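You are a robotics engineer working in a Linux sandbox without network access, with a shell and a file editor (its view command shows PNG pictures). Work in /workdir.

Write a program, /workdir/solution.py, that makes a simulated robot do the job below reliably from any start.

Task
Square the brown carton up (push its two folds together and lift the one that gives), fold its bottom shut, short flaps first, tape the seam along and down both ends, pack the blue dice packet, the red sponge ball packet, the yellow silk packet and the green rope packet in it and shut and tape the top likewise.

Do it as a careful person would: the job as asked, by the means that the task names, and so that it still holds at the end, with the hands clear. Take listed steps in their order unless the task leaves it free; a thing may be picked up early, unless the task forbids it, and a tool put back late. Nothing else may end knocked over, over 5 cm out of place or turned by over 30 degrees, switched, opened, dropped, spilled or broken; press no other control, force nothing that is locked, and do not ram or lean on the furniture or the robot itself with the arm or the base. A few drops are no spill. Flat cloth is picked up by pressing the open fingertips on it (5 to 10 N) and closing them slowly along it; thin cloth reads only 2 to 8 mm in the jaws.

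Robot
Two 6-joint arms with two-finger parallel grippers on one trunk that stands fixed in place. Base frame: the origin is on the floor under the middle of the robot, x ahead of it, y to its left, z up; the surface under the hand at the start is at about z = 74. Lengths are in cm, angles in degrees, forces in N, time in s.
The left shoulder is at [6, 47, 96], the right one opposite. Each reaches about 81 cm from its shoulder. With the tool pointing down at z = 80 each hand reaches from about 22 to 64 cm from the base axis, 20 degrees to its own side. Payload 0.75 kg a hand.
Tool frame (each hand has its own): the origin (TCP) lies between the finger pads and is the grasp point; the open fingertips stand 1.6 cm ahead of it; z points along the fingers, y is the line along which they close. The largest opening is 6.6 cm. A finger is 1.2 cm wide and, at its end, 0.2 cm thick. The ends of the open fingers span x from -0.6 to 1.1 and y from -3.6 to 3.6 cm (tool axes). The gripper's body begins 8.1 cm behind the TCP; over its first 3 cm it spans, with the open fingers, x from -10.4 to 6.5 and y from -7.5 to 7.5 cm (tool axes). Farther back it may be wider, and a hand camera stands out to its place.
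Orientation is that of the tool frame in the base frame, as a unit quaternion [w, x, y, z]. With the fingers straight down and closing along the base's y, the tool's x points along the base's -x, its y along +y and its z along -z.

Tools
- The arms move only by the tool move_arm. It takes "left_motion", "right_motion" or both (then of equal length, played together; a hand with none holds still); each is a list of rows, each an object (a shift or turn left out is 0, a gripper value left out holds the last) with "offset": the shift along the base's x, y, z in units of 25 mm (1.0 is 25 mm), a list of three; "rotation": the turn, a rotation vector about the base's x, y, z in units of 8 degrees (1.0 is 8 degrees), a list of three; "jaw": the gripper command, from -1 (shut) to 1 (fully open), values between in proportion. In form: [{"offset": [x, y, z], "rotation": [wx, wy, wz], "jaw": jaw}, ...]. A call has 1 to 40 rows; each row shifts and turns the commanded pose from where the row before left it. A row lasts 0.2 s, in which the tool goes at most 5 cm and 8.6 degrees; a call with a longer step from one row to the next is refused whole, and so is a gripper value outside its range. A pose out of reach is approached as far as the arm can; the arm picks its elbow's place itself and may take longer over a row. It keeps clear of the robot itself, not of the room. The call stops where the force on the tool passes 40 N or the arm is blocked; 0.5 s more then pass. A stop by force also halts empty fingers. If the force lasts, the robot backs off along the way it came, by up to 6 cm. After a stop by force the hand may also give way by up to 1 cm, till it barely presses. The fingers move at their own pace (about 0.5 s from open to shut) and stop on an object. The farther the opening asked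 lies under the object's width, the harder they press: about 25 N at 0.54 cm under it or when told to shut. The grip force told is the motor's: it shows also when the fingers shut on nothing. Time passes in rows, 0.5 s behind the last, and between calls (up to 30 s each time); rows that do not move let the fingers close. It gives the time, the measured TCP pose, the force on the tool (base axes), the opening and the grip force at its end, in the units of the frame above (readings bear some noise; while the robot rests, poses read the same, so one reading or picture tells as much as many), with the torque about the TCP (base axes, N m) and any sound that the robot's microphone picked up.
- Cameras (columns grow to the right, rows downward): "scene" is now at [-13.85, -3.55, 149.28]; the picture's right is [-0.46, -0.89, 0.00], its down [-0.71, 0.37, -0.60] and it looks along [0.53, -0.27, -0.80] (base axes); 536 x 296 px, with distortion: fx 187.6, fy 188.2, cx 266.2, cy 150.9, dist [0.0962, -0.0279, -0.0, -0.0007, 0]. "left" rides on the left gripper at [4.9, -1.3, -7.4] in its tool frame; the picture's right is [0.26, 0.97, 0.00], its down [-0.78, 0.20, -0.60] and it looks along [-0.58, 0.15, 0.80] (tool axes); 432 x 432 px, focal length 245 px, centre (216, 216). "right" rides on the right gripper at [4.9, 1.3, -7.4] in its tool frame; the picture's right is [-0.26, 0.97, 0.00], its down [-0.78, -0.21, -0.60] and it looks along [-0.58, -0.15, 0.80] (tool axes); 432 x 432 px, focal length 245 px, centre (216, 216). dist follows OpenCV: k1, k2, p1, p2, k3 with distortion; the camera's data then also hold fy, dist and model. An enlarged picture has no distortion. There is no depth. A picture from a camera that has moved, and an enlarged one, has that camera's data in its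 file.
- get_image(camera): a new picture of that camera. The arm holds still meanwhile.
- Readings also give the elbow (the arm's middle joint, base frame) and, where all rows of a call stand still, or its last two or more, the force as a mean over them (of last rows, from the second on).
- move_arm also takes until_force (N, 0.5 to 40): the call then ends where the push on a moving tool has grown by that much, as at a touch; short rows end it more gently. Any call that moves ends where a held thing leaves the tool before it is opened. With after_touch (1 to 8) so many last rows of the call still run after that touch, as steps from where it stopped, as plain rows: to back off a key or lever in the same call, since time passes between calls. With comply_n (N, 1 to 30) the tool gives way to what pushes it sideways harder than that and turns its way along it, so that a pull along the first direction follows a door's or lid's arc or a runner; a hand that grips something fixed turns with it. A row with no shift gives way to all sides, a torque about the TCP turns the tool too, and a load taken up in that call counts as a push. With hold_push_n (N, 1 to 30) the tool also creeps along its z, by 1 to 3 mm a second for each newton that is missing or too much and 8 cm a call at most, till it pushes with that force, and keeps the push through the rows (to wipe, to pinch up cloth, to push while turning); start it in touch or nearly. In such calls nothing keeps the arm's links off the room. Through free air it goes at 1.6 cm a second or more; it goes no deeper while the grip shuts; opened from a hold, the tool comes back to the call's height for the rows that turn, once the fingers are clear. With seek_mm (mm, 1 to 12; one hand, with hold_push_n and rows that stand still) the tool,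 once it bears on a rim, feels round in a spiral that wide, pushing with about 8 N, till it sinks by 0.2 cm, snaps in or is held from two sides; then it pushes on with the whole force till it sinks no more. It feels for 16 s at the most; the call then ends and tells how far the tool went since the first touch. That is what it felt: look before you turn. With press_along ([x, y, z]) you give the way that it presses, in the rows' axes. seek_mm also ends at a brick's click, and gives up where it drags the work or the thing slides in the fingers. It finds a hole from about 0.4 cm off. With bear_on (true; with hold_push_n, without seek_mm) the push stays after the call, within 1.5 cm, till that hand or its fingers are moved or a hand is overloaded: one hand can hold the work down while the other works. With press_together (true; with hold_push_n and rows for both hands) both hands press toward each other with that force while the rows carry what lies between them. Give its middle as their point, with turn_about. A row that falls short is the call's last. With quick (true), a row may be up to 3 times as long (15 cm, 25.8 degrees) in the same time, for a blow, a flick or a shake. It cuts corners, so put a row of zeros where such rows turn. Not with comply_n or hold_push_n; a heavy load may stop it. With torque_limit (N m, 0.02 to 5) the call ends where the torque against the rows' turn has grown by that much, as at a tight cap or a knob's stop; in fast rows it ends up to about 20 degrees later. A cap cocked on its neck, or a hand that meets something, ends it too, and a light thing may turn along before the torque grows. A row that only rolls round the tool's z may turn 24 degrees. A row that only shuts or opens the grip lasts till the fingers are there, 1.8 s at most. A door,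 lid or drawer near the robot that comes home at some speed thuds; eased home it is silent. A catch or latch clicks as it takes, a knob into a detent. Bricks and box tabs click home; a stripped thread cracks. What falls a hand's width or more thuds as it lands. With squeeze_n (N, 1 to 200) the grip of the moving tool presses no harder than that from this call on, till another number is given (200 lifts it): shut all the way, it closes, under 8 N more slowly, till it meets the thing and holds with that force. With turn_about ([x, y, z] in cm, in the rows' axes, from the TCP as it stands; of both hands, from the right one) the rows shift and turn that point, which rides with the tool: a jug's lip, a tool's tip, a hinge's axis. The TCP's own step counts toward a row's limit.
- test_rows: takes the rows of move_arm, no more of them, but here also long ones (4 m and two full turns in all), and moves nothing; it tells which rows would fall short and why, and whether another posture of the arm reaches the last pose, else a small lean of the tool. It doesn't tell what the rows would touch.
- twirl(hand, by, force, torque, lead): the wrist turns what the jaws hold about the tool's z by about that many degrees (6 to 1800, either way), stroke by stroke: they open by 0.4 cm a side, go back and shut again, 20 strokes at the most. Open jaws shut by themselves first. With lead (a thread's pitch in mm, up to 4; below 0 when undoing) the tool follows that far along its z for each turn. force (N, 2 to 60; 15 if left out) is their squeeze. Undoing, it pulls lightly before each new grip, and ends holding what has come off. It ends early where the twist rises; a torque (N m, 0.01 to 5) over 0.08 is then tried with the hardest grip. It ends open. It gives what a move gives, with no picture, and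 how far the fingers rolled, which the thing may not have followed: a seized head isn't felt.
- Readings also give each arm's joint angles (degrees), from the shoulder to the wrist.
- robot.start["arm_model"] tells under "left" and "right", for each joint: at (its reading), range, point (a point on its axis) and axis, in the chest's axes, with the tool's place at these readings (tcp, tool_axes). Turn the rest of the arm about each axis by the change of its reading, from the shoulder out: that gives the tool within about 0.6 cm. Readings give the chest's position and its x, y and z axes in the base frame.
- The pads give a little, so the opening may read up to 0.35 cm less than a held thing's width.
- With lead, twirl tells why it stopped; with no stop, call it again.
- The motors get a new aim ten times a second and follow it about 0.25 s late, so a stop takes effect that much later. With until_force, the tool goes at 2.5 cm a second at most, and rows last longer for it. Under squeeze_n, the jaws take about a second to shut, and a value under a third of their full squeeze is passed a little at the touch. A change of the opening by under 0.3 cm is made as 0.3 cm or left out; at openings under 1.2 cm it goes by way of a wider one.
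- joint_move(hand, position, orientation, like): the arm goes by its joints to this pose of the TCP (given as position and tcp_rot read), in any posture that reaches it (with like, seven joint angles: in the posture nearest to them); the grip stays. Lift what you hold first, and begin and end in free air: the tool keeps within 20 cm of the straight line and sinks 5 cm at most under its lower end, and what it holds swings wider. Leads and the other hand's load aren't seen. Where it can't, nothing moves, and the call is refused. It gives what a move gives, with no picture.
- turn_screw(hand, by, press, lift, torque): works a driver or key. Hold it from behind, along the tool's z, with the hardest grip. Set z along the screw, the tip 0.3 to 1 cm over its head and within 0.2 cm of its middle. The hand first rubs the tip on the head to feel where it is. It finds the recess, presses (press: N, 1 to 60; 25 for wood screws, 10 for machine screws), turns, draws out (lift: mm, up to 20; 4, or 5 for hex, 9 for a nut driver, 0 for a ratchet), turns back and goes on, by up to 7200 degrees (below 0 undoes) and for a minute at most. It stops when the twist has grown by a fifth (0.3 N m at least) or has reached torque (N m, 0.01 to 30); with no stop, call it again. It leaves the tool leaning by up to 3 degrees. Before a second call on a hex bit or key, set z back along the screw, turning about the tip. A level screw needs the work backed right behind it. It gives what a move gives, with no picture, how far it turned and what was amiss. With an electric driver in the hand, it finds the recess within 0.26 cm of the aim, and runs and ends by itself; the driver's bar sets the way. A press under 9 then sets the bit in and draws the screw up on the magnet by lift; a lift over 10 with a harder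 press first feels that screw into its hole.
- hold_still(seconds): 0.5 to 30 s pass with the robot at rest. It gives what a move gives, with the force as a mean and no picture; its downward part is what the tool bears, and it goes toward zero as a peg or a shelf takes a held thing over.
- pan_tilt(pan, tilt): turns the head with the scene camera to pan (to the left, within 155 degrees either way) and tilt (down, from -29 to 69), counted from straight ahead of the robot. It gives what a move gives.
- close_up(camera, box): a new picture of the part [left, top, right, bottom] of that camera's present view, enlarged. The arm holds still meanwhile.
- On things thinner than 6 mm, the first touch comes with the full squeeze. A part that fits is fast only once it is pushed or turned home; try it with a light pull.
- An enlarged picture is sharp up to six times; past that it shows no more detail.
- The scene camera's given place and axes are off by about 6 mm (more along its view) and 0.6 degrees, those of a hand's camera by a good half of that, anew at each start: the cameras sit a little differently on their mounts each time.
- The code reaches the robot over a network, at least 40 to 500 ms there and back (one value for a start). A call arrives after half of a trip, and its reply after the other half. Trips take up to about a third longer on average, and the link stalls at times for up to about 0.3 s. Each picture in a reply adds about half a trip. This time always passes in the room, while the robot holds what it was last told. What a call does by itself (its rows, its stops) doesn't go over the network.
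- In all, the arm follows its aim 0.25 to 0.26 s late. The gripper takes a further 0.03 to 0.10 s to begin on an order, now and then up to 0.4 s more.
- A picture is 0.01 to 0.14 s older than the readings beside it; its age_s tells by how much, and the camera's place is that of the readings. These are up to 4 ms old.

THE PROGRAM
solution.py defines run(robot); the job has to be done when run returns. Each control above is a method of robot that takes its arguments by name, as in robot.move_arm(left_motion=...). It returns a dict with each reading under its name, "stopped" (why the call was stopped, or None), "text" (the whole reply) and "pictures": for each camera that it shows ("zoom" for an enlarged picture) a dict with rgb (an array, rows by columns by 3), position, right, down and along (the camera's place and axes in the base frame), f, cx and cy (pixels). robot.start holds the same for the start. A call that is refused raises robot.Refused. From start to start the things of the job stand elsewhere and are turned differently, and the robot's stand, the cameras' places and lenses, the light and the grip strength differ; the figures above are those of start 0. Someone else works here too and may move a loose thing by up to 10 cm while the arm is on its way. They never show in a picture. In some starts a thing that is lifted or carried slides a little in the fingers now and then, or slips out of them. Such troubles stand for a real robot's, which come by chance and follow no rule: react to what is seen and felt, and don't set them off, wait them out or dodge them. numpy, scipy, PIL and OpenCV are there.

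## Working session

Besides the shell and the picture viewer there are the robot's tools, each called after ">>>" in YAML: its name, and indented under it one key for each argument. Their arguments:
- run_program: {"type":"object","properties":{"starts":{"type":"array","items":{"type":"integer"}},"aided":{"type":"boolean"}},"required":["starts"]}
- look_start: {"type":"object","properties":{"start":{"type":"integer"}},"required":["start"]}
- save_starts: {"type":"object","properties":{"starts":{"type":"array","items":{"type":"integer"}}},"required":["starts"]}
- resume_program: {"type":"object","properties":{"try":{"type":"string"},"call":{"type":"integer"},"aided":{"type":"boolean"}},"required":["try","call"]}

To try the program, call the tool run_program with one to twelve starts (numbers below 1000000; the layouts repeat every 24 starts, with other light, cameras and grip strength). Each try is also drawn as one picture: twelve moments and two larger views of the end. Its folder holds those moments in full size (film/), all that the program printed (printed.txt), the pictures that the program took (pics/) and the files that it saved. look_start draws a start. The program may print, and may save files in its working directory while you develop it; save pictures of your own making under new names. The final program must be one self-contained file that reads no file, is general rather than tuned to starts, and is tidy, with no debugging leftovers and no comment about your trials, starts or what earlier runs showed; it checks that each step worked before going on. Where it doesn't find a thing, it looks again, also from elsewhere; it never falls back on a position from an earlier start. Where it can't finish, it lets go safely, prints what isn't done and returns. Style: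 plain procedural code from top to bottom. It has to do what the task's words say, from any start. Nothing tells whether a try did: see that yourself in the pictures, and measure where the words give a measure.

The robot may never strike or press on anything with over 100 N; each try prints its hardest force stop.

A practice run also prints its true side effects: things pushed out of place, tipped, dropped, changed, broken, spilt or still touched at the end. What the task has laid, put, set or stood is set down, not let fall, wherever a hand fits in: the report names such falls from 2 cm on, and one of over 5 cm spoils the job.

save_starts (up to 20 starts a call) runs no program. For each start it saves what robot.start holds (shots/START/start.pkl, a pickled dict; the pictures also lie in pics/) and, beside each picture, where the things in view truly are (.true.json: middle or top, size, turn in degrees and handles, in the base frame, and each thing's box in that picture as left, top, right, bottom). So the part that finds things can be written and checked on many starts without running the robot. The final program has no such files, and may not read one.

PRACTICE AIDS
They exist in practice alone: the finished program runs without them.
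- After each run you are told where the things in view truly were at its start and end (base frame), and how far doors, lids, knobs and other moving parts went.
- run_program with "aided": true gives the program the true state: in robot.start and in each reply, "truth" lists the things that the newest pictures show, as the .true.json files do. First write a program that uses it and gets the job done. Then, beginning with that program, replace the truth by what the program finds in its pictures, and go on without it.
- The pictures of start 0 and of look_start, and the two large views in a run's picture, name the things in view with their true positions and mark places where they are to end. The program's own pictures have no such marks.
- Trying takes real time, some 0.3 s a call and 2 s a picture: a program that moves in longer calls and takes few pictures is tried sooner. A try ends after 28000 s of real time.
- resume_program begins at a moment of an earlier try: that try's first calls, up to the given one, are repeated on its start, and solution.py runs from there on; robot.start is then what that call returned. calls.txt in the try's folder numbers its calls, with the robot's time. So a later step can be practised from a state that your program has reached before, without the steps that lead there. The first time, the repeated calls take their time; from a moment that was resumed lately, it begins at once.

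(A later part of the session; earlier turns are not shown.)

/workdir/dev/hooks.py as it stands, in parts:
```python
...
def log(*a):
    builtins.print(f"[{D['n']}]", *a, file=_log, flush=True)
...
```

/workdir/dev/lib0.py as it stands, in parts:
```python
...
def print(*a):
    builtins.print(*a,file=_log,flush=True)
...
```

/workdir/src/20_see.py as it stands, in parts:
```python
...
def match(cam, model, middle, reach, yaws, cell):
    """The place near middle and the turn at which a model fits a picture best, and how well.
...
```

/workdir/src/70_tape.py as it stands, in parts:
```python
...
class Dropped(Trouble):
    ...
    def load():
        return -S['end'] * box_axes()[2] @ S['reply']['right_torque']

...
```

```bash
cd /workdir && awk '/#### ck tape2 /{p=1} p' runs/151_start37/log.txt | sed 's/  */ /g' | cut -c1-190 | head -30; echo; awk '/#### ck tuck2 /{p=1} p' runs/151_start41/log.txt | sed 's/  */ /g' | cut -c1-190 | head -30; cat src/70_tape.py
```

```text
[1010] #### ck tape2 t=1824.8
[1011] box [ 40. -15.1 84.3] -15 fit 0.37 err [-0.6 -0.1] -1 skew -1/-1 [90 90 90 89] [90 90 83 90]
[1013] score 0.7 0
[1013] gun [ 46. -52.1 76.9] 15 err [-0.5 0.3] -1
[1017] gun near [ 46.6 -52. 76.9] 16 err [0.1 0.4] 0
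[1029] seat [42. 0.5 3. -0.3] 93 true tilt 91 est 89.9
[1033] seat [40.2 0.6 3.2 -0.3] 103 true tilt 89 est 89.1
[1043] STOP row 4 (right hand): the held thing left the tool; the commanded pose is now the call move
[1053] score 0.26 180
[1053] gun NOT FOUND
[1056] score 0.26 180
[1056] gun NOT FOUND
[1060] score 0.14 0
[1060] gun NOT FOUND
[1061] TROUBLE I cannot find the tape gun

[1076] #### ck tuck2 t=1842.4
[1096] box [ 41.1 -16. 84.3] -11 fit 0.89 err [-0.1 0.1] -1 skew 2/2 [ 54 56 -26 -24] [ 53 56 -26 -23]
[1111] box [ 40.6 -16.4 84.3] -10 fit 0.96 err [-0.1 0.2] -0 skew 2/2 [ 88 51 -25 -24] [ 89 56 -25 -23]
[1126] box [ 39.8 -16.8 84.3] -9 fit 1.11 err [-0.2 0. ] -1 skew 2/2 [ 87 77 -26 -24] [ 89 81 -26 -23]
[1126] #### ck long2 t=1966.6
[1156] STOP row 2 (left hand): the arm was blocked; the commanded pose is now the measured call move
[1173] box [ 38.4 -11.6 84.3] 1 fit 0.48 err [-0.4 -0.2] -2 skew 1/2 [90 90 90 90] [ 88 122 -16 -8]
[1174] box [ 38.4 -11.6 84.3] 1 fit 0.49 err [-0.4 -0.2] -2 skew 1/2 [90 90 90 89] [ 88 122 -16 -8]
[1175] box [ 38.5 -11.3 84.3] 2 fit 0.60 err [-0.3 0.1] -1 skew 1/2 [ 88 90 -17 -9] [ 88 122 -16 -8]
[1176] box [ 38.5 -11.3 84.3] 3 fit 0.61 err [-0.3 0.1] -0 skew 1/2 [ 89 89 -17 -8] [ 88 122 -16 -8]
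[1181] box [ 38.1 -11.1 84.3] 1 fit 0.93 err [-0.3 0.1] -0 skew 2/2 [ 86 75 -15 -8] [ 86 81 -15 -8]
[1182] box [ 38.1 -11.1 84.3] 1 fit 0.94 err [-0.3 0.1] -0 skew 1/1 [ 86 75 -16 -8] [ 86 81 -16 -8]
[1214] STOP row 2 (left hand): the arm was blocked (hand on something outside); the command call move
[1226] >> left row 9 (row 9: the arm can't take that pose from this posture; short by 0.0 cm and 0.0 degrees)
[1231] box [38.3 -6.3 84.3] -1 fit 0.41 err [-0.4 0.1] 0 skew 2/1 [90 90 89 90] [ 88 120 -13 -11]
[1232] box [38.3 -6.4 84.3] -1 fit 0.61 err [-0.4 -0. ] 0 skew 2/1 [ 90 90 -16 -10] [ 88 120 -13 -11]
[1237] box [37.7 -5.9 84.3] -2 fit 0.92 err [-0.1 0.2] -1 skew 1/1 [ 86 73 -13 -12] [ 86 73 -13 -11]
[1238] box [37.7 -6. 84.3] -2 fit 0.92 err [-0.1 0.1] -1 skew 2/2 [ 86 75 -14 -11] [ 86 75 -14 -11]
[1291] >> left row 1 (row 1: the arm can't take that pose from this posture; short by 0.0 cm and 0.0 degrees)
[1296] box [ 42.9 -10. 84.3] -1 fit 0.29 err [ 5.7 -8.8] -0 skew -4/2 [90 90 89 90] [89 87 64 -5] TILT 92
[1297] box [ 42.9 -10. 84.3] -1 fit 0.31 err [ 5.8 -8.8] -0 skew -3/2 [90 90 88 90] [89 87 65 -5] TILT 92
[1298] box [36.8 -0.9 84.3] -1 fit 0.52 err [-0.3 0.3] 0 skew 1/2 [90 90 57 -4] [89 87 65 -5] TILT 92
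[1299] box [36.8 -1. 84.3] -1 fit 0.52 err [-0.3 0.2] -0 skew 0/2 [90 90 56 -3] [89 87 65 -5] TILT 92
[1304] box [36.5 -0.7 84.3] -2 fit 0.95 err [-0.1 0.3] -0 skew 3/3 [86 76 47 -8] [86 76 47 -8]
[1305] box [36.5 -0.7 84.3] -2 fit 0.94 err [-0.2 0.3] -0 skew 3/3 [86 77 47 -7] [86 77 47 -7]
[1305] TROUBLE the long flaps do not lie flat


# ---------------------------------------------------------------- taping

# For a strip that starts at the far end (1) or the near one (-1): where the pads take the handle in the gun's axes,
# the hand's roll on it, and how far the lifted gun then swivels about the pads. For the far end the handle comes to
# bear on the hand; for the near one it has to swing clear of it, or the wrist could not get there.
GUN_GRIPS = {1: (vec(-4.8, -1.8, -1.1), 180, 48), -1: (vec(-10.4, -1.8, -0.5), 0, 82)}
PADS = vec(0.3, 0, 1.2)

# Tries at a strip: how far to the left of the seam, how far down the end, and the torque that presses the roller on.
STRIPS = ((-0.4, 5.6, 1.0), (0.3, 6.0, 1.25), (-1.1, 5.2, 1.0), (-0.4, 6.5, 1.25))


class Dropped(Trouble):
    """The tape gun has left the jaws."""


def gun_in_hand(swivel, slide=0.0, depth=0.0, twist=0.0):
    """The roller's middle and the gun's axes in the right tool's frame."""
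    spot, roll, _ = S['hold']
    G = rot(Z, roll - 180) @ rot(vec(0, 1, 0), -swivel) @ rot(Z, twist) @ np.diag([1.0, -1.0, -1.0])
    return PADS + G @ (GUN_ROLLER - spot - vec(slide, 0, depth)), G


def measure_gun():
    """Finds how the gun sits in the jaws, from its red handle and its orange tape."""
    p, R = pose('right')
    cam = look_at(p + R @ (S['grip'][0] - S['grip'][1] @ (GUN_ROLLER + vec(3, 0, 0))), 19)
    maps = colours(cam['rgb'])
    clear = 1 - maps['robot']
    red, orange = (2 * maps['red'] - 1) * clear, (2 * maps['orange'] - 1) * (1 - maps['red']) * clear
    area = (cam['f'] / norm(p - cam['place'])) ** 2
    loose = vec(20, 1, 1, 1.2)

    def score(x):
        roller, G = gun_in_hand(*x)
        handle, *tape = (p + (roller + (solid - GUN_ROLLER) @ G.T) @ R.T for solid in (GUN_HANDLE, GUN_ROLL, GUN_TAPE))
        fit = (silhouette(cam, [handle]) * red).sum() + (silhouette(cam, tape) * orange).sum()
        return fit / area - 0.5 * norm((x - S['seat']) / loose) ** 2

    first = max((S['seat'] + vec(a, 0, 0, 0) for a in range(-50, 26, 2)), key=score)
    S['seat'], best = climb(score, first, vec(2, 0.7, 0.5, 1.5))
    S['grip'] = gun_in_hand(*S['seat'])
    return best


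def hanging(lined_up):
    """The right hand's pose with the gun hanging low over the table, turned for its strip or as it is laid down."""
    spot, roll, swivel = S['hold']
    p = vec(49, S['box']['rim'][1] - 37, TABLE + 3.7 + (15.35 - spot[0]) * sind(swivel) + 2.5 * cosd(swivel))
    return p, tilted(heading(bearing(p - shoulder('right'))), 0, -85 if lined_up else roll - 20)


def gun_grip(place, yaw, tilt=5.0):
    spot, roll, _ = S['hold']
    return tool_at(place + rot(Z, yaw) @ spot, tilted(heading(yaw), tilt, roll), PADS)


def holds_gun():
    return 1.4 < gap('right') < 3.3


def mind_gun():
    if not holds_gun():
        raise Dropped('the tape gun slipped out of the jaws')


def carry_gun(goal, step=2, turn=5):
    mind_gun()
    travel(right=goal, step=step, turn=turn)
    mind_gun()


def lift_gun():
    """Lets the gun swivel down in the jaws as it is lifted."""
    S['busy'].add('right')
    S['seat'] = vec(S['hold'][2], 0, 0, 0)
    S['grip'] = gun_in_hand(*S['seat'])
    shift(right=Z * 8, step=1, still=3)
    shift(right=Z * (hanging(False)[0] - aim('right')[0])[2], step=2, still=3)
    carry_gun(hanging(False))


def swivel_gun():
    """Tips the hand so that a gun which the pads hold too stiffly swivels the rest of the way."""
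    measure_gun()
    lack = max(0, S['hold'][2] - S['seat'][0])
    p, R = hanging(True)
    carry_gun((p, R @ rot(vec(0, -1, 0), lack)))
    S['seat'][0] += lack
    S['grip'] = gun_in_hand(*S['seat'])


def let_gun_go():
    jaws('right', 5.6)
    relax('right')
    shift(right=Z * 12, step=2)
    park('right')
    S['busy'].discard('right')


def put_gun_back(turned_over=False):
    """Sets the gun's head down first and draws the handle down after it.

    A gun that is turned over hangs with its head backward, so the hand tilts that forward till it has landed.
    """
    place, yaw = S['gun rest']
    length = 15.35 - S['hold'][0][0] - S['seat'][1]

    def at(slope):
        tilt = np.interp(slope, (20, 55), (0, 50)) * turned_over
        ahead = length * max(0, 1 - 1.25 * cosd(slope)) - 0.08 * tilt
        return gun_grip(place + heading(yaw) * ahead + Z * (length * sind(slope) + 2.2 * cosd(slope) - 1.7), yaw, 5 + tilt)

    way, goal = [at(a) for a in np.linspace(min(90, S['seat'][0] + 10), 9, 8)], gun_grip(place, yaw)
    carry_gun(hanging(False), 4, 8)
    for height in (0, 1, 2):
        carry_gun(raised(way[0], 2 + height))
        if move(right=[raised(w, height) for w in way] + [raised(goal, 1.5)], step=1, still=2):
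            break
    mind_gun()
    move(right=goal, step=0.3, until_force=12)
    DBG('laid', at=goal[0])
    let_gun_go()


def pick_gun_up(place, yaw, face):
    """Takes a fallen gun by the end of its handle, so that it hangs straight and can be laid down either way up.

    False if the hand cannot get there.
    """
    spot = GUN_GRIPS[-1][0]

    def grip(roll, lean, tilt):
        return tool_at(place + rot(Z, yaw) @ (spot * vec(1, cosd(face), 1)),
                       rot(heading(yaw), lean) @ tilted(heading(yaw), tilt, roll), PADS)

    options = [(roll, lean, tilt) for roll in (0, 180) for lean in range(-32, 33, 8) for tilt in range(-20, 21, 10)]
    k, fault = roomiest([grip(*option) for option in options])
    DBG('fallen', options[k], fault)
    if fault > 1.5:
        return False
    p, R = grip(*options[k])
    travel(right=[(level(p - R[:, 2] * 18, 102), R, 5.3), (p - R[:, 2] * 10, R)], still=2)
    place, yaw = gun_near(place, yaw, face)
    p, R = grip(*options[k])
    follow(right=[(p - R[:, 2] * back, R) for back in (8, 5, 2.5, 1, 0)], gain=0.8, step=1.2, still=1)
    jaws('right', 0, 6)
    DBG('gripped', at=p)
    mind_gun()
    S['hold'] = spot, (options[k][0] + face) % 360, 90
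    shift(right=Z * 1.5 - R[:, 2] * FLAT * 8, step=1)
    lift_gun()
    return True


def drag_gun(place, yaw):
    """Drags a fallen gun past the box toward its resting place, with the fingertips on its roll."""
    roll = level(place + heading(yaw) * 3.5, TABLE + 6.5)
    drag(roll, vec(roll[0], min(roll[1], S['box']['rim'][1] - 22), 0), S['gun rest'][0])


def tip_gun(place, yaw, face):
    """Slides a gun that stands on edge to its resting place and rolls it onto its plate. False if that is too far."""
    pitch, height = GUN_FACES[face]
    handle = rot(vec(0, -1, 0), pitch) @ rot(vec(1, 0, 0), face) @ vec(-9, -1.8, 0)
    rest, rest_yaw = S['gun rest']

    def grip(t, turn, roll):
        a = yaw + np.clip(wrap(rest_yaw - yaw), -90, 90) * t
        foot = level(place + (rest - place) * t + heading(a) * handle[0], TABLE) + heading(a + face) * 2.5
        B = rot(heading(a), -turn * np.sign(face))
        return tool_at(foot + B @ (Z * (height + handle[2]) - heading(a + face) * 2.5), B @ tilted(heading(a), 5, roll), PADS)

    steps = ((0, 0), (0.5, 0), (1, 0), (1, 16), (1, 32), (1, 48))
    way = min(([grip(*step, roll) for step in steps] for roll in (0, 180)), key=lambda way: max(cramp(*w) for w in way))
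    DBG('tip', [cramp(*w) for w in way], at=place)
    if norm(place - rest) > 18 or max(cramp(*w) for w in way) > 3:
        return False
    travel(right=raised(way[0], 15) + (6.6,))
    come_down(6, right=way[0])
    jaws('right', 0, 5)
    move(right=way, step=0.8, turn=4, still=2)
    DBG('tipped', at=place)
    jaws('right', 6.6, 5)
    shift(right=-aim('right')[1][:, 2] * 5, step=1)
    park('right')
    return True


def tidy_gun():
    """Sees to it that the gun lies hub up at its resting place."""
    for _ in range(7):
        place, yaw, face = insist('the tape gun', find_gun)
        if face == 0 and gun_is_handy(place, yaw, 4):
            return place, yaw
        try:
            if face == 0 and norm(place - S['gun rest'][0]) < 13 and abs(wrap(yaw - S['gun rest'][1])) < 60:
                slide_gun(*S['gun rest'])
            elif abs(face) != 90 and pick_gun_up(place, yaw, face):
                put_gun_back(face == 180)
            elif abs(face) != 90 or not tip_gun(place, yaw, face):
                drag_gun(place, yaw)
        except Dropped:
            let_gun_go()
    raise Trouble('I cannot lay the fallen tape gun back')


def take_gun():
    for _ in range(4):
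        place, yaw = tidy_gun()
        S['hold'] = GUN_GRIPS[S['end']]
        grip = gun_grip(place, yaw)
        travel(right=raised(grip, 14) + (5.3,))
        follow(right=[raised(grip, z) for z in (11, 9)], step=1.2, still=1)
        come_down(5, right=gun_grip(*gun_near(place, yaw, 0)))
        jaws('right', 0, 6)
        DBG('gripped', at=grip[0])
        if holds_gun() and gun_lies_at(place, yaw):
            return lift_gun()
        let_gun_go()
    raise Trouble('I cannot take the tape gun')


def roller():
    p, R = pose('right')
    return p + R @ S['grip'][0]


def roller_at(place, lean, cant=0.0):
    """The right hand's pose for a place of the roller.

    That is counted from the middle of the rim: toward the end where the strip starts, to the left and up.
    The handle leans the way that the strip runs, and cants to the right. Pressing on a wall cocks it in
    the jaws, which the hand makes up for there.
    """
    rim, u, w = box_axes()
    out, (roller, G) = u * S['end'], S['grip']
    gun = rot(u, cant) @ rot(-w * S['end'], lean) @ np.column_stack([-Z, out, -w * S['end']])
    gun = gun @ rot(vec(1, 0, 0), 5 if place[2] < 0.5 else 0)
    return tool_at(rim + np.column_stack([out, w, Z]) @ place, gun @ G.T, roller)


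def roll_along(way, lean, cant=0.0, push=0.0, **options):
    """Leads the roller through some places, with the hand's lag made up for.

    The push aims beyond the wall. In that direction the soft wrist is left to give way, which presses the roller on
    and also swivels the gun a little to the right.
    """
    _, u, w = box_axes()
    for place in way:
        mind_gun()
        p, R = roller_at(vec(*place) + vec(-push, 0.2 * max(push, 0), 0), lean, cant)
        goal = p + R @ S['grip'][0]
        move(right=tool_at(goal + S['lag'], turned(S['twist']) @ R, S['grip'][0]), step=0.6, turn=2.5, **options)
        miss, askew = goal - roller(), rotvec(R @ pose('right')[1].T)
        if push:
            miss = u * (u @ (p - pose('right')[0])) + w * (w @ miss) / 2 + Z * miss[2]
            askew -= w * (w @ askew)
        S['lag'] = np.clip(S['lag'] + 0.6 * miss * (FLAT if 'hold_push_n' in options else 1), -4, 4)
        S['twist'] = np.clip(S['twist'] + 0.6 * askew, -12, 12)
        DBG_ROLL(vec(*place), lean, push)


def roll_up_end(aside, depth, torque):
    """Starts a strip well down an end of the box and rolls it up to the rim. Gives the lean, cant and push there."""
    lean = 3 if upright() else -1 if S['end'] > 0 else -3
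    height = S['end'] - 1

    def load():
        return -S['end'] * box_axes()[2] @ S['reply']['right_torque']

    S.update(lag=np.zeros(3), twist=np.zeros(3))
    carry_gun(hanging(True), 4, 8)
    if S['end'] < 0:
        swivel_gun()
    carry_gun(roller_at(vec(15.5, -18, height + 2), lean, 8))
    measure_gun()
    cant = next((k for k in range(10) if stretch('right', *roller_at(vec(12.6, 0, -1), lean, k)) < 58
                 and inverse('right', *roller_at(vec(12.6, 0, -1), lean, k))[4] < 119), 10)
    DBG('cant', cant)
    move(right=roller_at(vec(15.5, aside, height), lean, cant + 3), step=2, still=2)
    roll_along([(15.5, aside, height)] * 2, lean, cant + 2)
    measure_gun()
    roll_along([(14.8, aside, z) for z in (height - 1, -3.5, 1 - depth, -depth)], lean, cant)
    for push in np.arange(-1, 5.7, 0.6):
        roll_along([(12.6, aside, -depth)], lean, cant, push, still=2)
        if load() > torque - 0.15:
            break
    for z in np.linspace(-depth, -0.7, 7)[1:]:
        roll_along([(12.6, aside, z)], lean, cant, push, still=2)
        push = np.clip(push + np.clip(torque - load(), -0.4, 0.4), 0.3, 6)
    return lean, cant, push


def roll_along_seam(aside, lean, cant, push):
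    """Goes on from the far end over the rim and along the seam. The left hand makes way for it halfway."""
    press = {'hold_push_n': 6, 'press_along': [0, 0, -1]}
    roll_along([(12.6, aside, 0)], lean + 3, cant, push / 2)
    S['lag'] *= vec(0.5, 0.5, 1)
    roll_along([(12.4, aside, 1.5)], 7, cant)
    roll_along([(11.6, aside, 3)], 11, cant / 2)
    roll_along([(10.8, aside, 4)], 15)
    measure_gun()

    # The roller may slip off while it presses the tape on the rim, so it is set down once more behind that.
    roll_along([(10.6, aside, z) for z in (3.3, 2.3)], 15)
    roll_along([(10.6, aside, 1.6)], 15, still=9, **press)
    roll_along([(10.6, aside, 5), (9, aside, 4.5), (9, aside, 3.3), (9, aside, 2.3)], 15)
    roll_along([(9, aside, 1.6)], 15, still=9, **press)
    roll_along([(x, aside, 1.6) for x in (8, 6.8, 5.2)], 15, **press)
    S['box']['strip'] = True
    let_up('left')
    hold_top(0, 5.5, 0, 10)
    measure_gun()
    top = roller()[2]
    for x in (3.2, 1.3, -0.6, -2.5, -4.4, -6.3, -8.2, -9.4, -10.3):
        roll_along([(x, aside, 1.6)], 15, **press)
        if roller()[2] < top - 0.6:
            break


def lay_strip(end, seam, aside, depth, torque):
    """Tapes one end of the box, and the seam after it if asked. Taking the gun aside snaps the tape off."""
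    S['end'] = end
    if 'left' not in S['busy']:
        hold_top(*((-4.5, 0, 6.6, 18) if end > 0 else (2, 2.5, 6.6, 17)))
    see_box()
    _, u, w = box_axes()
    try:
        take_gun()
        lean, cant, push = roll_up_end(aside, depth, torque)
        if seam:
            roll_along_seam(aside, lean, cant, push)
            shift(right=Z * 10, step=1)
        else:
            shift(right=u * end * (push + 3) - Z * 0.5, step=1)
        shift(right=-w * 18, step=1.5)
        carry_gun(hanging(True))
        reset_aim('right')
        put_gun_back()
    except Dropped:
        let_gun_go()
        leave_top()
        tidy_gun()
        if not S['box']['strip']:
            S['box'] = insist('the box', likeliest_box, dict(S['box'], flaps=vec(90, 90, 50, 50)), S['box'])
            return fold_long_flaps()
    else:
        leave_top()
    see_box()


def shows_tape(cam, first, last, contrast=0.12):
    """Whether a picture shows tape all the way from one point of the box to another, by its left edge."""
    line = np.linspace(first, last, int(norm(last - first) * 5))
    across = np.outer(np.arange(-1.2, 6, 0.1), box_axes()[2])
    red = sample(colours(cam['rgb'])['r'], project(cam, line[:, None] + across))
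    step = max((red[:, k:k + 12].mean(1) - red[:, k + 18:k + 30].mean(1) for k in range(42)), key=np.mean)
    log('   taped', np.round(100 * ndimage.uniform_filter1d(step, 4)).astype(int)[::max(1, len(line) // 14)])
    return ndimage.uniform_filter1d(step, 4).min() > contrast


def is_taped(end, seam):
    """Looks at the seam or at an end. On the upright box the tape there has to meet the bottom's."""
    rim, u, w = box_axes()
    tail = [rim + u * end * 11.4 - Z * depth for depth in (1, 6 if upright() else 4.7)]
    if seam:
        return shows_tape(look_at(rim - u * 3, 14), rim + u * 10.2 + Z * 0.2, rim - u * 10.2 + Z * 0.2)
    if end < 0:
        return shows_tape(look_at(rim - u * 3, 14), *tail)
    R = pointing(w * cosd(35) - Z * sind(35), u)
    travel(right=[(rim + u * 15.5 - w * k + Z * z, R) for k, z in ((15, 12), (7, 2))], still=2)
    cam = hand_view('right')
    shift(right=Z * 10 - w * 8)
    park('right')
    return shows_tape(cam, *tail, contrast=0.04)


def tape_seam():
    """Tapes the flaps that the left hand holds down.

    The jaws can only press the roller on an end with the gun hanging, so each end gets a strip that starts there.
    """
    for end, seam in ((1, True), (1, False), (-1, False)):
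        tries = list(STRIPS)
        while 'left' in S['busy'] or not is_taped(end, seam):
            if not tries:
                raise Trouble('the tape does not stick all the way')
            lay_strip(end, seam, *tries.pop(0))
    S['box']['taped'] = True
```

```bash
cd /workdir && cat dev/pp.py dev/tl.py | head -50; ls runs/151_start37/*.pkl | tail -12; cat src/20_see.py
```

```text
import sys
exec(open('/workdir/dev/off.py').read())
ims=[]
for a in sys.argv[1:]:
    d,n=a.split(':'); r=pickle.load(open(glob.glob(f'/workdir/runs/{d}/p{int(n):04d}.pkl')[0],'rb')); cam=use(r); im=cam['rgb'].copy()
    if r['cam']=='right' and 'is_taped' in r['by']:
        rim,u,w=box_axes()
        for k in (4.8,-4.8): line(im,cam,[rim+u*11.4-Z*1+w*k,rim+u*11.4-Z*(6 if upright() else 4.7)+w*k])
    text(im,a); ims.append(im)
tile(ims,2 if len(ims)<5 else 3,scale=1 if len(ims)<5 else 0.8)
import sys
exec(open('/workdir/dev/off.py').read())
# usage: tl.py run first last cols [scale]
R=[r for r in recs(sys.argv[1]) if int(sys.argv[2])<=r['n']<=int(sys.argv[3])]
ims=[]
for r in R:
    im=r['pic']['rgb'].copy(); text(im,f"{r['dir']} {r['n']} {r['by'][1] if len(r['by'])>1 else ''} {r['by'][2] if len(r['by'])>2 else ''}"); ims.append(im)
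tile(ims,int(sys.argv[4]),scale=float(sys.argv[5]) if len(sys.argv)>5 else 1)
print(len(ims), ims[0].shape)
runs/151_start37/p1012.pkl
runs/151_start37/p1013.pkl
runs/151_start37/p1017.pkl
runs/151_start37/p1023.pkl
runs/151_start37/p1029.pkl
runs/151_start37/p1033.pkl
runs/151_start37/p1052.pkl
runs/151_start37/p1053.pkl
runs/151_start37/p1055.pkl
runs/151_start37/p1056.pkl
runs/151_start37/p1058.pkl
runs/151_start37/p1060.pkl


# ---------------------------------------------------------------- finding things in pictures

# Length, width and height of each packet.
PACKETS = {'blue': (8.5, 4.2, 2.8), 'red': (7.8, 4.6, 3.8), 'yellow': (11, 3.6, 2.4), 'green': (9.5, 4, 3.4)}
TRAY_FLOOR = TABLE + 0.6


def block(x, y, z):
    return np.array([(a, b, c) for a in x for b in y for c in z], float)


def drum(x, y, radius, z):
    return np.array([vec(x, y, c) + heading(a) * radius for a in range(0, 360, 15) for c in z])


# The tape gun in its own axes: x from the handle to the roller, z along the roll's axis.
GUN_HANDLE = block((-15.35, -3.3), (-2.9, -0.7), (-1.5, 1.5))
GUN_HUB = drum(3.5, 0.75, 3.7, (2.5,))
GUN_ROLL = drum(3.5, 0.75, 5.5, (-2.4, 2.4))
GUN_PLATE = np.array([(-4, -3.1, -2.9), (-4, 2.5, -2.9), (6.1, 2.9, -2.9), (14.8, -4.7, -2.9), (14, -5.6, -2.9)])
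GUN_ROLLER = vec(14.1, -5.0, 0)
GUN_TAPE = np.vstack([drum(14.1, -5.0, 1.25, (-2.4, 2.4)), block((7.6,), (4.4,), (-2.4, 2.4))])
GUN_HEIGHT = TABLE + 2.9

# How the gun can lie, by its turn about its x: hub up, plate up or on either edge. With its pitch and height then.
GUN_FACES = {0: (0, 2.9), 180: (0, 2.9), -90: (21.3, 4.9), 90: (6.5, 4.6)}


def colours(rgb):
    """Maps of what each pixel of a picture looks like, mostly from 0 to 1."""
    logs = np.log(cv2.GaussianBlur(rgb.astype(np.float32), (0, 0), 0.7) + 4)
    r, b = logs[..., 0] - logs[..., 1], logs[..., 2] - logs[..., 1]
    light = np.log(rgb.astype(np.float32).sum(-1) + 12)

    def over(v, width=0.2):
        return np.clip(0.5 + v / width, 0, 1)

    def unprinted(v):
        return cv2.morphologyEx(v, cv2.MORPH_CLOSE, cv2.getStructuringElement(cv2.MORPH_ELLIPSE, (11, 11)))

    wood = S.get('wood', vec(0.24, -0.45))
    unlike = np.hypot(r - wood[0], b - wood[1])
    return {'blue packet': unprinted(over(b - r - 0.4)),
            'red packet': unprinted(over(r + b - 0.35) * over(r - 0.3)),
            'yellow packet': unprinted(over(-0.95 - b, 0.4) * over(0.38 - r, 0.1)),
            'green packet': unprinted(over(-0.22 - r) * over(-0.1 - b)),
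            'red': over(r - 0.68),
            'orange': over(r - wood[0] - 0.1, 0.1) * over(wood[1] - 0.15 - b, 0.15),
            'robot': over(0.25 - np.hypot(r, b), 0.1) * over(S.get('glow', 5.7) - 0.5 - light),
            'grey': over(0.5 * wood[0] - 0.5 * wood[1] + 0.03 - r + b, 0.1) * over(0.12 - np.abs(r), 0.06),
            'other': np.clip(unlike / 0.25, 0, 1),
            'card': np.clip((r + b - wood.sum()) / 0.07, -1, 2) * over(0.2 - unlike, 0.1),
            'slot': np.clip(cv2.morphologyEx(light, cv2.MORPH_BLACKHAT, np.ones((11, 11))) / 0.5, 0, 1),
            'light': light, 'r': r, 'b': b}


def sample(image, uv):
    return ndimage.map_coordinates(image, [uv[..., 1], uv[..., 0]], order=1, mode='nearest')


def plan_view(cam, image, middle, half, cell, border=cv2.BORDER_REPLICATE):
    """A map of the picture laid out on the level plane through middle: rows along x, columns along y."""
    x, y = np.mgrid[-half[0]:half[0] + 1, -half[1]:half[1] + 1] * cell
    uv = project(cam, middle + np.stack([x, y, 0 * x], -1)).astype(np.float32)
    return cv2.remap(np.float32(image), uv[..., 0], uv[..., 1], cv2.INTER_LINEAR, borderMode=border)


def match(cam, model, middle, reach, yaws, cell):
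    """The place near middle and the turn at which a model fits a picture best, and how well.

    The model lists (map, weight, convex solids): inside the solids' outline that map is high.
    """
    maps = colours(cam['rgb'])
    size = max(np.linalg.norm(s, axis=1).max() for _, _, solids in model for s in solids)
    half = int(1.2 * size / cell) + 10
    span = (np.ones(2) * reach / cell).astype(int)
    views = [plan_view(cam, maps[name], middle, span + half, cell, cv2.BORDER_CONSTANT) for name, _, _ in model]
    best = None, None, -np.inf
    for yaw in yaws:
        score = 0
        for view, (_, weight, solids) in zip(views, model):
            mask = np.zeros((2 * half + 1,) * 2, np.uint8)
            for solid in solids:
                rays = middle + solid @ rot(Z, yaw).T - cam['place']
                shadow = cam['place'] + rays * (middle[2] - cam['place'][2]) / rays[:, 2:] - middle
                corners = np.round((shadow[:, 1::-1] / cell + half) * 16).astype(np.int32)
                cv2.fillConvexPoly(mask, cv2.convexHull(corners), 255, cv2.LINE_AA, 4)
            mask = mask.astype(np.float32) / 255
            band = mask - cv2.GaussianBlur(mask, (0, 0), 4)
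            score = score + cv2.matchTemplate(view, band, cv2.TM_CCORR) * weight / (band * mask).sum()
        if score.max() > best[2]:
            at = np.unravel_index(score.argmax(), score.shape) - span
            best = middle + vec(*at, 0) * cell, float(yaw), float(score.max())
    return best


def silhouette(cam, solids):
    """How much of each pixel some convex solids cover."""
    mask = np.zeros(cam['rgb'].shape[:2], np.uint8)
    for solid in solids:
        corners = np.round(project(cam, solid) * 16).astype(np.int32)
        cv2.fillConvexPoly(mask, cv2.convexHull(corners), 255, cv2.LINE_AA, 4)
    return mask.astype(np.float32) / 255


def climb(score, x, steps, rounds=9):
    """Goes uphill from x in random directions, in steps that shrink from round to round."""
    chance, best = np.random.default_rng(0), score(x)
    for size in np.geomspace(1, 0.06, rounds):
        for _ in range(14 * len(x)):
            step = chance.normal(size=len(x)) * steps * size * (chance.random(len(x)) < 0.6)
            for trial in (x + step, x - step):
                value = score(trial)
                if value > best:
                    x, best = trial, value
                    break
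    return x, best


def locate(model, middle, reach, yaws, half, least):
    """Finds a model in a wide picture and measures it in a close one. None if it is not there."""
    cam = look_at(middle, min(34, half + 0.6 * np.max(reach)))
    place, yaw, _ = match(cam, model, middle, reach, yaws, 0.4)
    place, yaw, _ = match(cam, model, place, 3, yaw + np.arange(-9, 10, 3), 0.2)
    if np.max(reach) > 6:
        cam = look_at(place, half)
    place, yaw, score = match(cam, model, place, 1.5, yaw + np.arange(-4, 4.1, 1), 0.12)
    return (place, yaw) if score > least else None


def flat_model():
    slots = [block((-3.75, -3.25), (5.1 * s, 12.4 * s), (0.4,)) for s in (1, -1)]
    crease = block((-3.75, -3.25), (-4.5, 4.5), (0.4,))
    sheet = block((-18.5, 18.5), (-12.45, 12.45), (-0.5, 0))
    return [('card', 0.6, [sheet]), ('slot', 0.5, slots), ('slot', -0.3, [crease])]


def gun_model(face):
    pitch, height = GUN_FACES[face]
    R = rot(vec(0, -1, 0), pitch) @ rot(vec(1, 0, 0), face)
    handle, hub, roll, tape, plate = (solid @ R.T + Z * (TABLE + height - GUN_HEIGHT)
                                      for solid in (GUN_HANDLE, GUN_HUB, GUN_ROLL, GUN_TAPE, GUN_PLATE))
    if face == 0:
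        return [('red', 0.7, [handle, hub]), ('orange', 0.3, [roll]), ('grey', -0.3, [hub])]
    if face == 180:
        return [('red', 0.45, [handle]), ('orange', 0.3, [roll]), ('grey', 0.35, [plate])]
    return [('red', 0.5, [handle]), ('orange', 0.5, [roll, tape])]


def packet_model(name):
    return [(name + ' packet', 1, [block(*[(-v / 2, v / 2) for v in PACKETS[name]])])]


def tray_model():
    return [('other', 1, [block((-9.9, 9.9), (-12.9, 12.9), (0,))])]


def find_flat():
    """The middle of the flat carton and the heading from its left fold to its right one."""
    return locate(flat_model(), vec(45, -18, TABLE + 0.7), (18, 28), range(0, 360, 6), 19, 0.3)


def find_gun():
    """The gun's middle, its heading and the way that it lies."""
    def best(cam, *search):
        return max((match(cam, gun_model(face), *search) + (face,) for face in GUN_FACES), key=lambda fit: fit[2])

    middle = vec(48, -41, GUN_HEIGHT)
    place, yaw, _, _ = best(look_at(middle, 34), middle, (26, 37), range(0, 360, 10), 0.4)
    cam = look_at(place, 15)
    place, yaw, _, face = best(cam, place, 6, yaw + np.arange(-28, 29, 4), 0.2)
    place, yaw, score = match(cam, gun_model(face), place, 1.5, yaw + np.arange(-4, 4.1), 0.12)
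    log('     score', round(score, 2), face)
    on_box = 'box' in S and clearance([place + heading(yaw) * 3.5], S['box']['rim'], S['box']['yaw'], BOX_HALF) < 0
    return (place, yaw, face) if score > (0.28 if face else 0.35) and not on_box else None


def gun_near(place, yaw, face):
    """The gun as the right hand's camera sees it from above its handle, if that is about where it was expected."""
    cam = hand_view('right')
    model = [('red', 1, [GUN_HANDLE @ rot(vec(1, 0, 0), face)])]
    found, turn, _ = match(cam, model, place, 3, yaw + np.arange(-6, 7, 3), 0.2)
    found, turn, score = match(cam, model, found, 1, turn + np.arange(-2, 2.1), 0.12)
    return (found, turn) if score > 0.45 and norm(found - place) < 2.5 else (place, yaw)


def gun_lies_at(place, yaw):
    """Whether the gun's roll still shows at its place, with a hand over its handle."""
    model = [('red', 0.5, [GUN_HUB]), ('orange', 0.5, [GUN_ROLL])]
    found, _, score = match(look_at(place, 14), model, place, 5, [yaw], 0.2)
    return score < 0.25 or norm(found - place) < 1.3


def find_packet(name, middle, reach, floor):
    """A packet's middle and the heading of its length."""
    middle = level(middle, floor + PACKETS[name][2] / 2)
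    return locate(packet_model(name), middle, reach, range(0, 180, 12), 10, 0.3)


def find_table_edge(cam):
    """The x at which the table's top begins."""
    middle = vec(30, -15, TABLE)
    maps = colours(cam['rgb'])
    other, light = (plan_view(cam, maps[k], middle, (24, 70), 0.5) for k in ('other', 'light'))
    off = np.flatnonzero(((other > 0.7) | (light < np.median(light[-10:]) - 0.35)).mean(1) > 0.75)
    return middle[0] + 0.5 * (off[-1] - 23) if len(off) else middle[0] - 12
```

```bash
cd /workdir && python3 dev/pp.py 151_start37:1033 151_start37:1052 151_start37:1053 151_start37:1058; sed -n '1033,1046p' runs/151_start37/calls.txt | cut -c1-150; python3 - <<'E'
import pickle
r=pickle.load(open('/workdir/runs/151_start37/p1053.pkl','rb'))
print(r['T']['red tape gun'], r['T']['brown carton'], r['seen'][:30])
E
```

```text
1033 1874.6 s close_up
1034 1876.1 s move_arm
1035 1877.6 s move_arm
1036 1878.6 s move_arm
1037 1879.7 s move_arm
1038 1881.3 s move_arm
1039 1882.8 s move_arm
1040 1884.2 s move_arm
1041 1885.7 s move_arm
1042 1887.1 s move_arm
1043 1888.9 s move_arm
1044 1890.7 s move_arm
1045 1891.6 s move_arm
1046 1893.6 s move_arm
{'name': 'red tape gun', 'centre': [64.2, -4.5, 79.2], 'size': [30.7, 12.5, 5.8], 'yaw': -72.0, 'tilt': 131, 'foot_top_z': [68.5, 90.0], 'handles': [[62.5, 4.7, 77.7]]} {'name': 'brown carton', 'centre': [38.8, -22.5, 79.2], 'size': [22.0, 10.1, 0.4], 'yaw': 166.0, 'tilt': 90, 'foot_top_z': [74.2, 84.3]} ['brown carton', 'blue dice packet', 'brown carton inside', 'red sponge ball packet', 'yellow silk packet', 'green rope packet', 'brown carton front top flap', 'red t-shirt', 'brown carton right top flap', 'washing basket', 'brown carton left top flap']
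```

View /workdir/view/a.png

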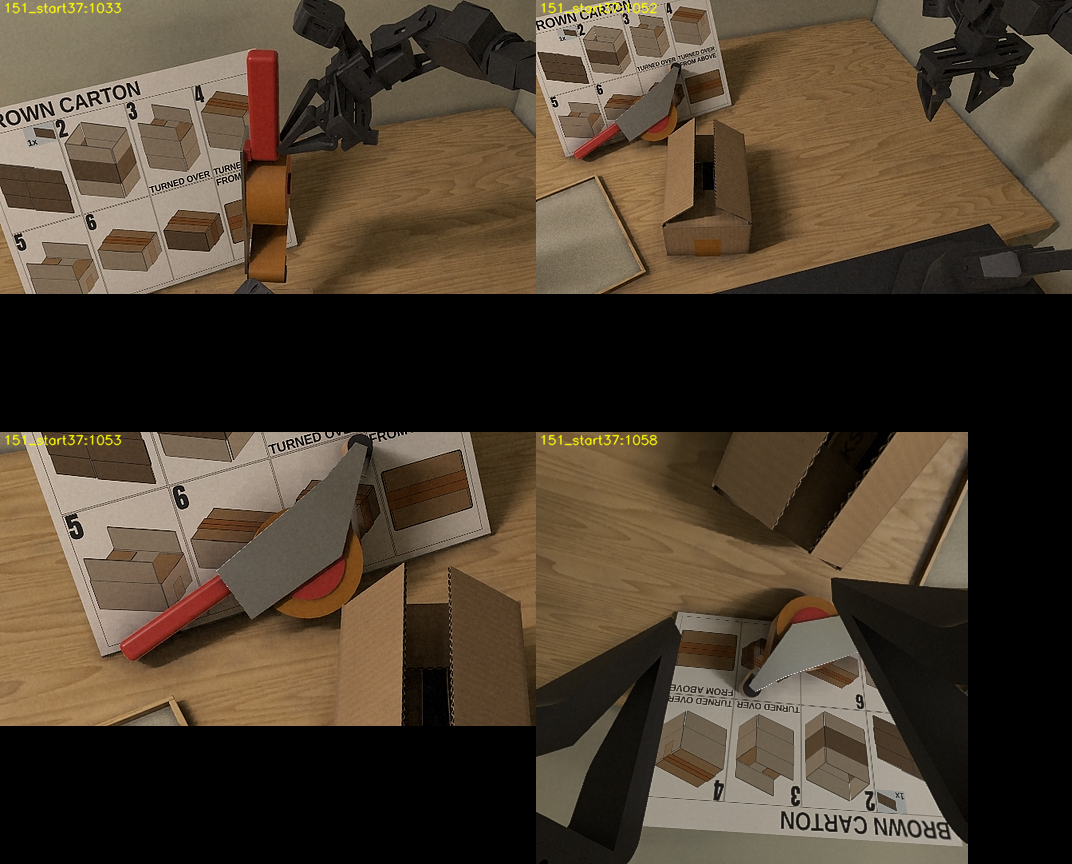

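```bash
cd /workdir && python3 - <<'E'
import re,glob,numpy as np
rows=[]
for f in sorted(glob.glob('runs/1[3-5]*/log.txt')):
    L=open(f).read().split('\n')
    for i,l in enumerate(L):
        m=re.match(r'\[(\d+)\] seat \[([^\]]*)\] (-?\d+)',l)
        if m:
            v=[float(x) for x in m[2].split()]
            rows.append((f[5:-8],int(m[1]),v,int(m[3])))
a=np.array([r[2] for r in rows]); print(len(a)); print(np.percentile(a,[0,1,5,50,95,99,100],axis=0).round(1))
last=None
for r in rows:
    if abs(r[2][2])>1.3 or abs(r[2][1])>2.2: print(r)
E
grep -h "held thing left" runs/1[3-5]*/log.txt | wc -l; for f in runs/1[3-5]*/log.txt; do awk -v f=$f '/#### ck/{s=$4} /held thing left/{ if (s ~ /tape/) print f, s, $1}' $f; done
```

```text
567
[[ 3.100e+00 -2.800e+00 -1.200e+00 -5.400e+00]
 [ 3.900e+00 -1.900e+00 -1.000e+00 -3.300e+00]
 [ 5.600e+00 -1.300e+00 -6.000e-01 -2.600e+00]
 [ 5.030e+01 -3.000e-01 -1.000e-01  0.000e+00]
 [ 8.180e+01  7.000e-01  5.000e-01  2.300e+00]
 [ 9.650e+01  2.400e+00  1.500e+00  2.600e+00]
 [ 1.019e+02  4.200e+00  3.200e+00  4.200e+00]]
('139_start10', 318, [4.5, 2.9, -0.1, -1.8], 72)
('139_start10', 322, [4.5, 4.2, -0.2, -2.7], 82)
('139_start10', 346, [6.2, 3.7, -0.6, -4.0], 52)
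('139_start12', 347, [47.6, -2.0, 1.6, -1.2], 91)
('139_start12', 351, [48.0, -1.5, 1.5, -2.2], 112)
('139_start12', 373, [49.6, -1.9, 1.6, -2.9], 84)
('139_start12', 397, [49.9, -2.2, 1.7, -1.5], 89)
('139_start13', 392, [5.1, 2.9, -0.2, -2.7], 60)
('139_start14', 504, [8.0, 3.2, -0.3, -2.7], 69)
('139_start16', 371, [5.3, 3.2, -0.3, -2.6], 67)
('139_start16', 457, [84.9, -1.1, 1.4, 2.0], 93)
('139_start16', 461, [84.8, -1.3, 1.5, 2.1], 56)
('146_start20', 501, [84.1, -2.4, 0.8, 1.4], 65)
('146_start20', 505, [83.6, -2.8, 0.9, 1.9], 55)
('151_start37', 1029, [42.0, 0.5, 3.0, -0.3], 93)
('151_start37', 1033, [40.2, 0.6, 3.2, -0.3], 103)
53
runs/139_start15/log.txt tape [334]
runs/151_start37/log.txt tape2 [1043]
```

```bash
cd /workdir && python3 dev/pp.py 151_start41:1126 151_start41:1173 151_start41:1181 151_start41:1231; sed -n '1127,1175p' runs/151_start41/calls.txt | awk '{printf "%s:%s ", $1,$2}'; ls runs/151_start41 runs/151_start41/film | grep -v pkl
```

```text
1127:1973.8 1128:1975.2 1129:1976.3 1130:1977.6 1131:1978.5 1132:1980.3 1133:1981.0 1134:1982.2 1135:1983.5 1136:1984.5 1137:1985.7 1138:1986.6 1139:1987.8 1140:1988.9 1141:1990.1 1142:1991.0 1143:1992.0 1144:1993.0 1145:1993.9 1146:1995.1 1147:1996.2 1148:1997.2 1149:1998.1 1150:1998.9 1151:2000.2 1152:2001.8 1153:2003.2 1154:2004.1 1155:2005.1 1156:2006.2 1157:2007.8 1158:2008.7 1159:2010.5 1160:2012.0 1161:2013.2 1162:2014.3 1163:2015.5 1164:2016.7 1165:2017.8 1166:2018.8 1167:2019.7 1168:2024.5 1169:2026.4 1170:2027.8 1171:2028.9 1172:2032.5 1173:2032.5 1174:2035.2 1175:2037.7 runs/151_start41:
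calls.txt
film
film.png
log.txt
pics
printed.txt
solution.py

runs/151_start41/film:
00_0s.png
01_56s.png
02_105s.png
03_210s.png
04_328s.png
05_527s.png
06_733s.png
07_910s.png
08_1124s.png
09_1535s.png
10_1890s.png
11_2234s.png
```

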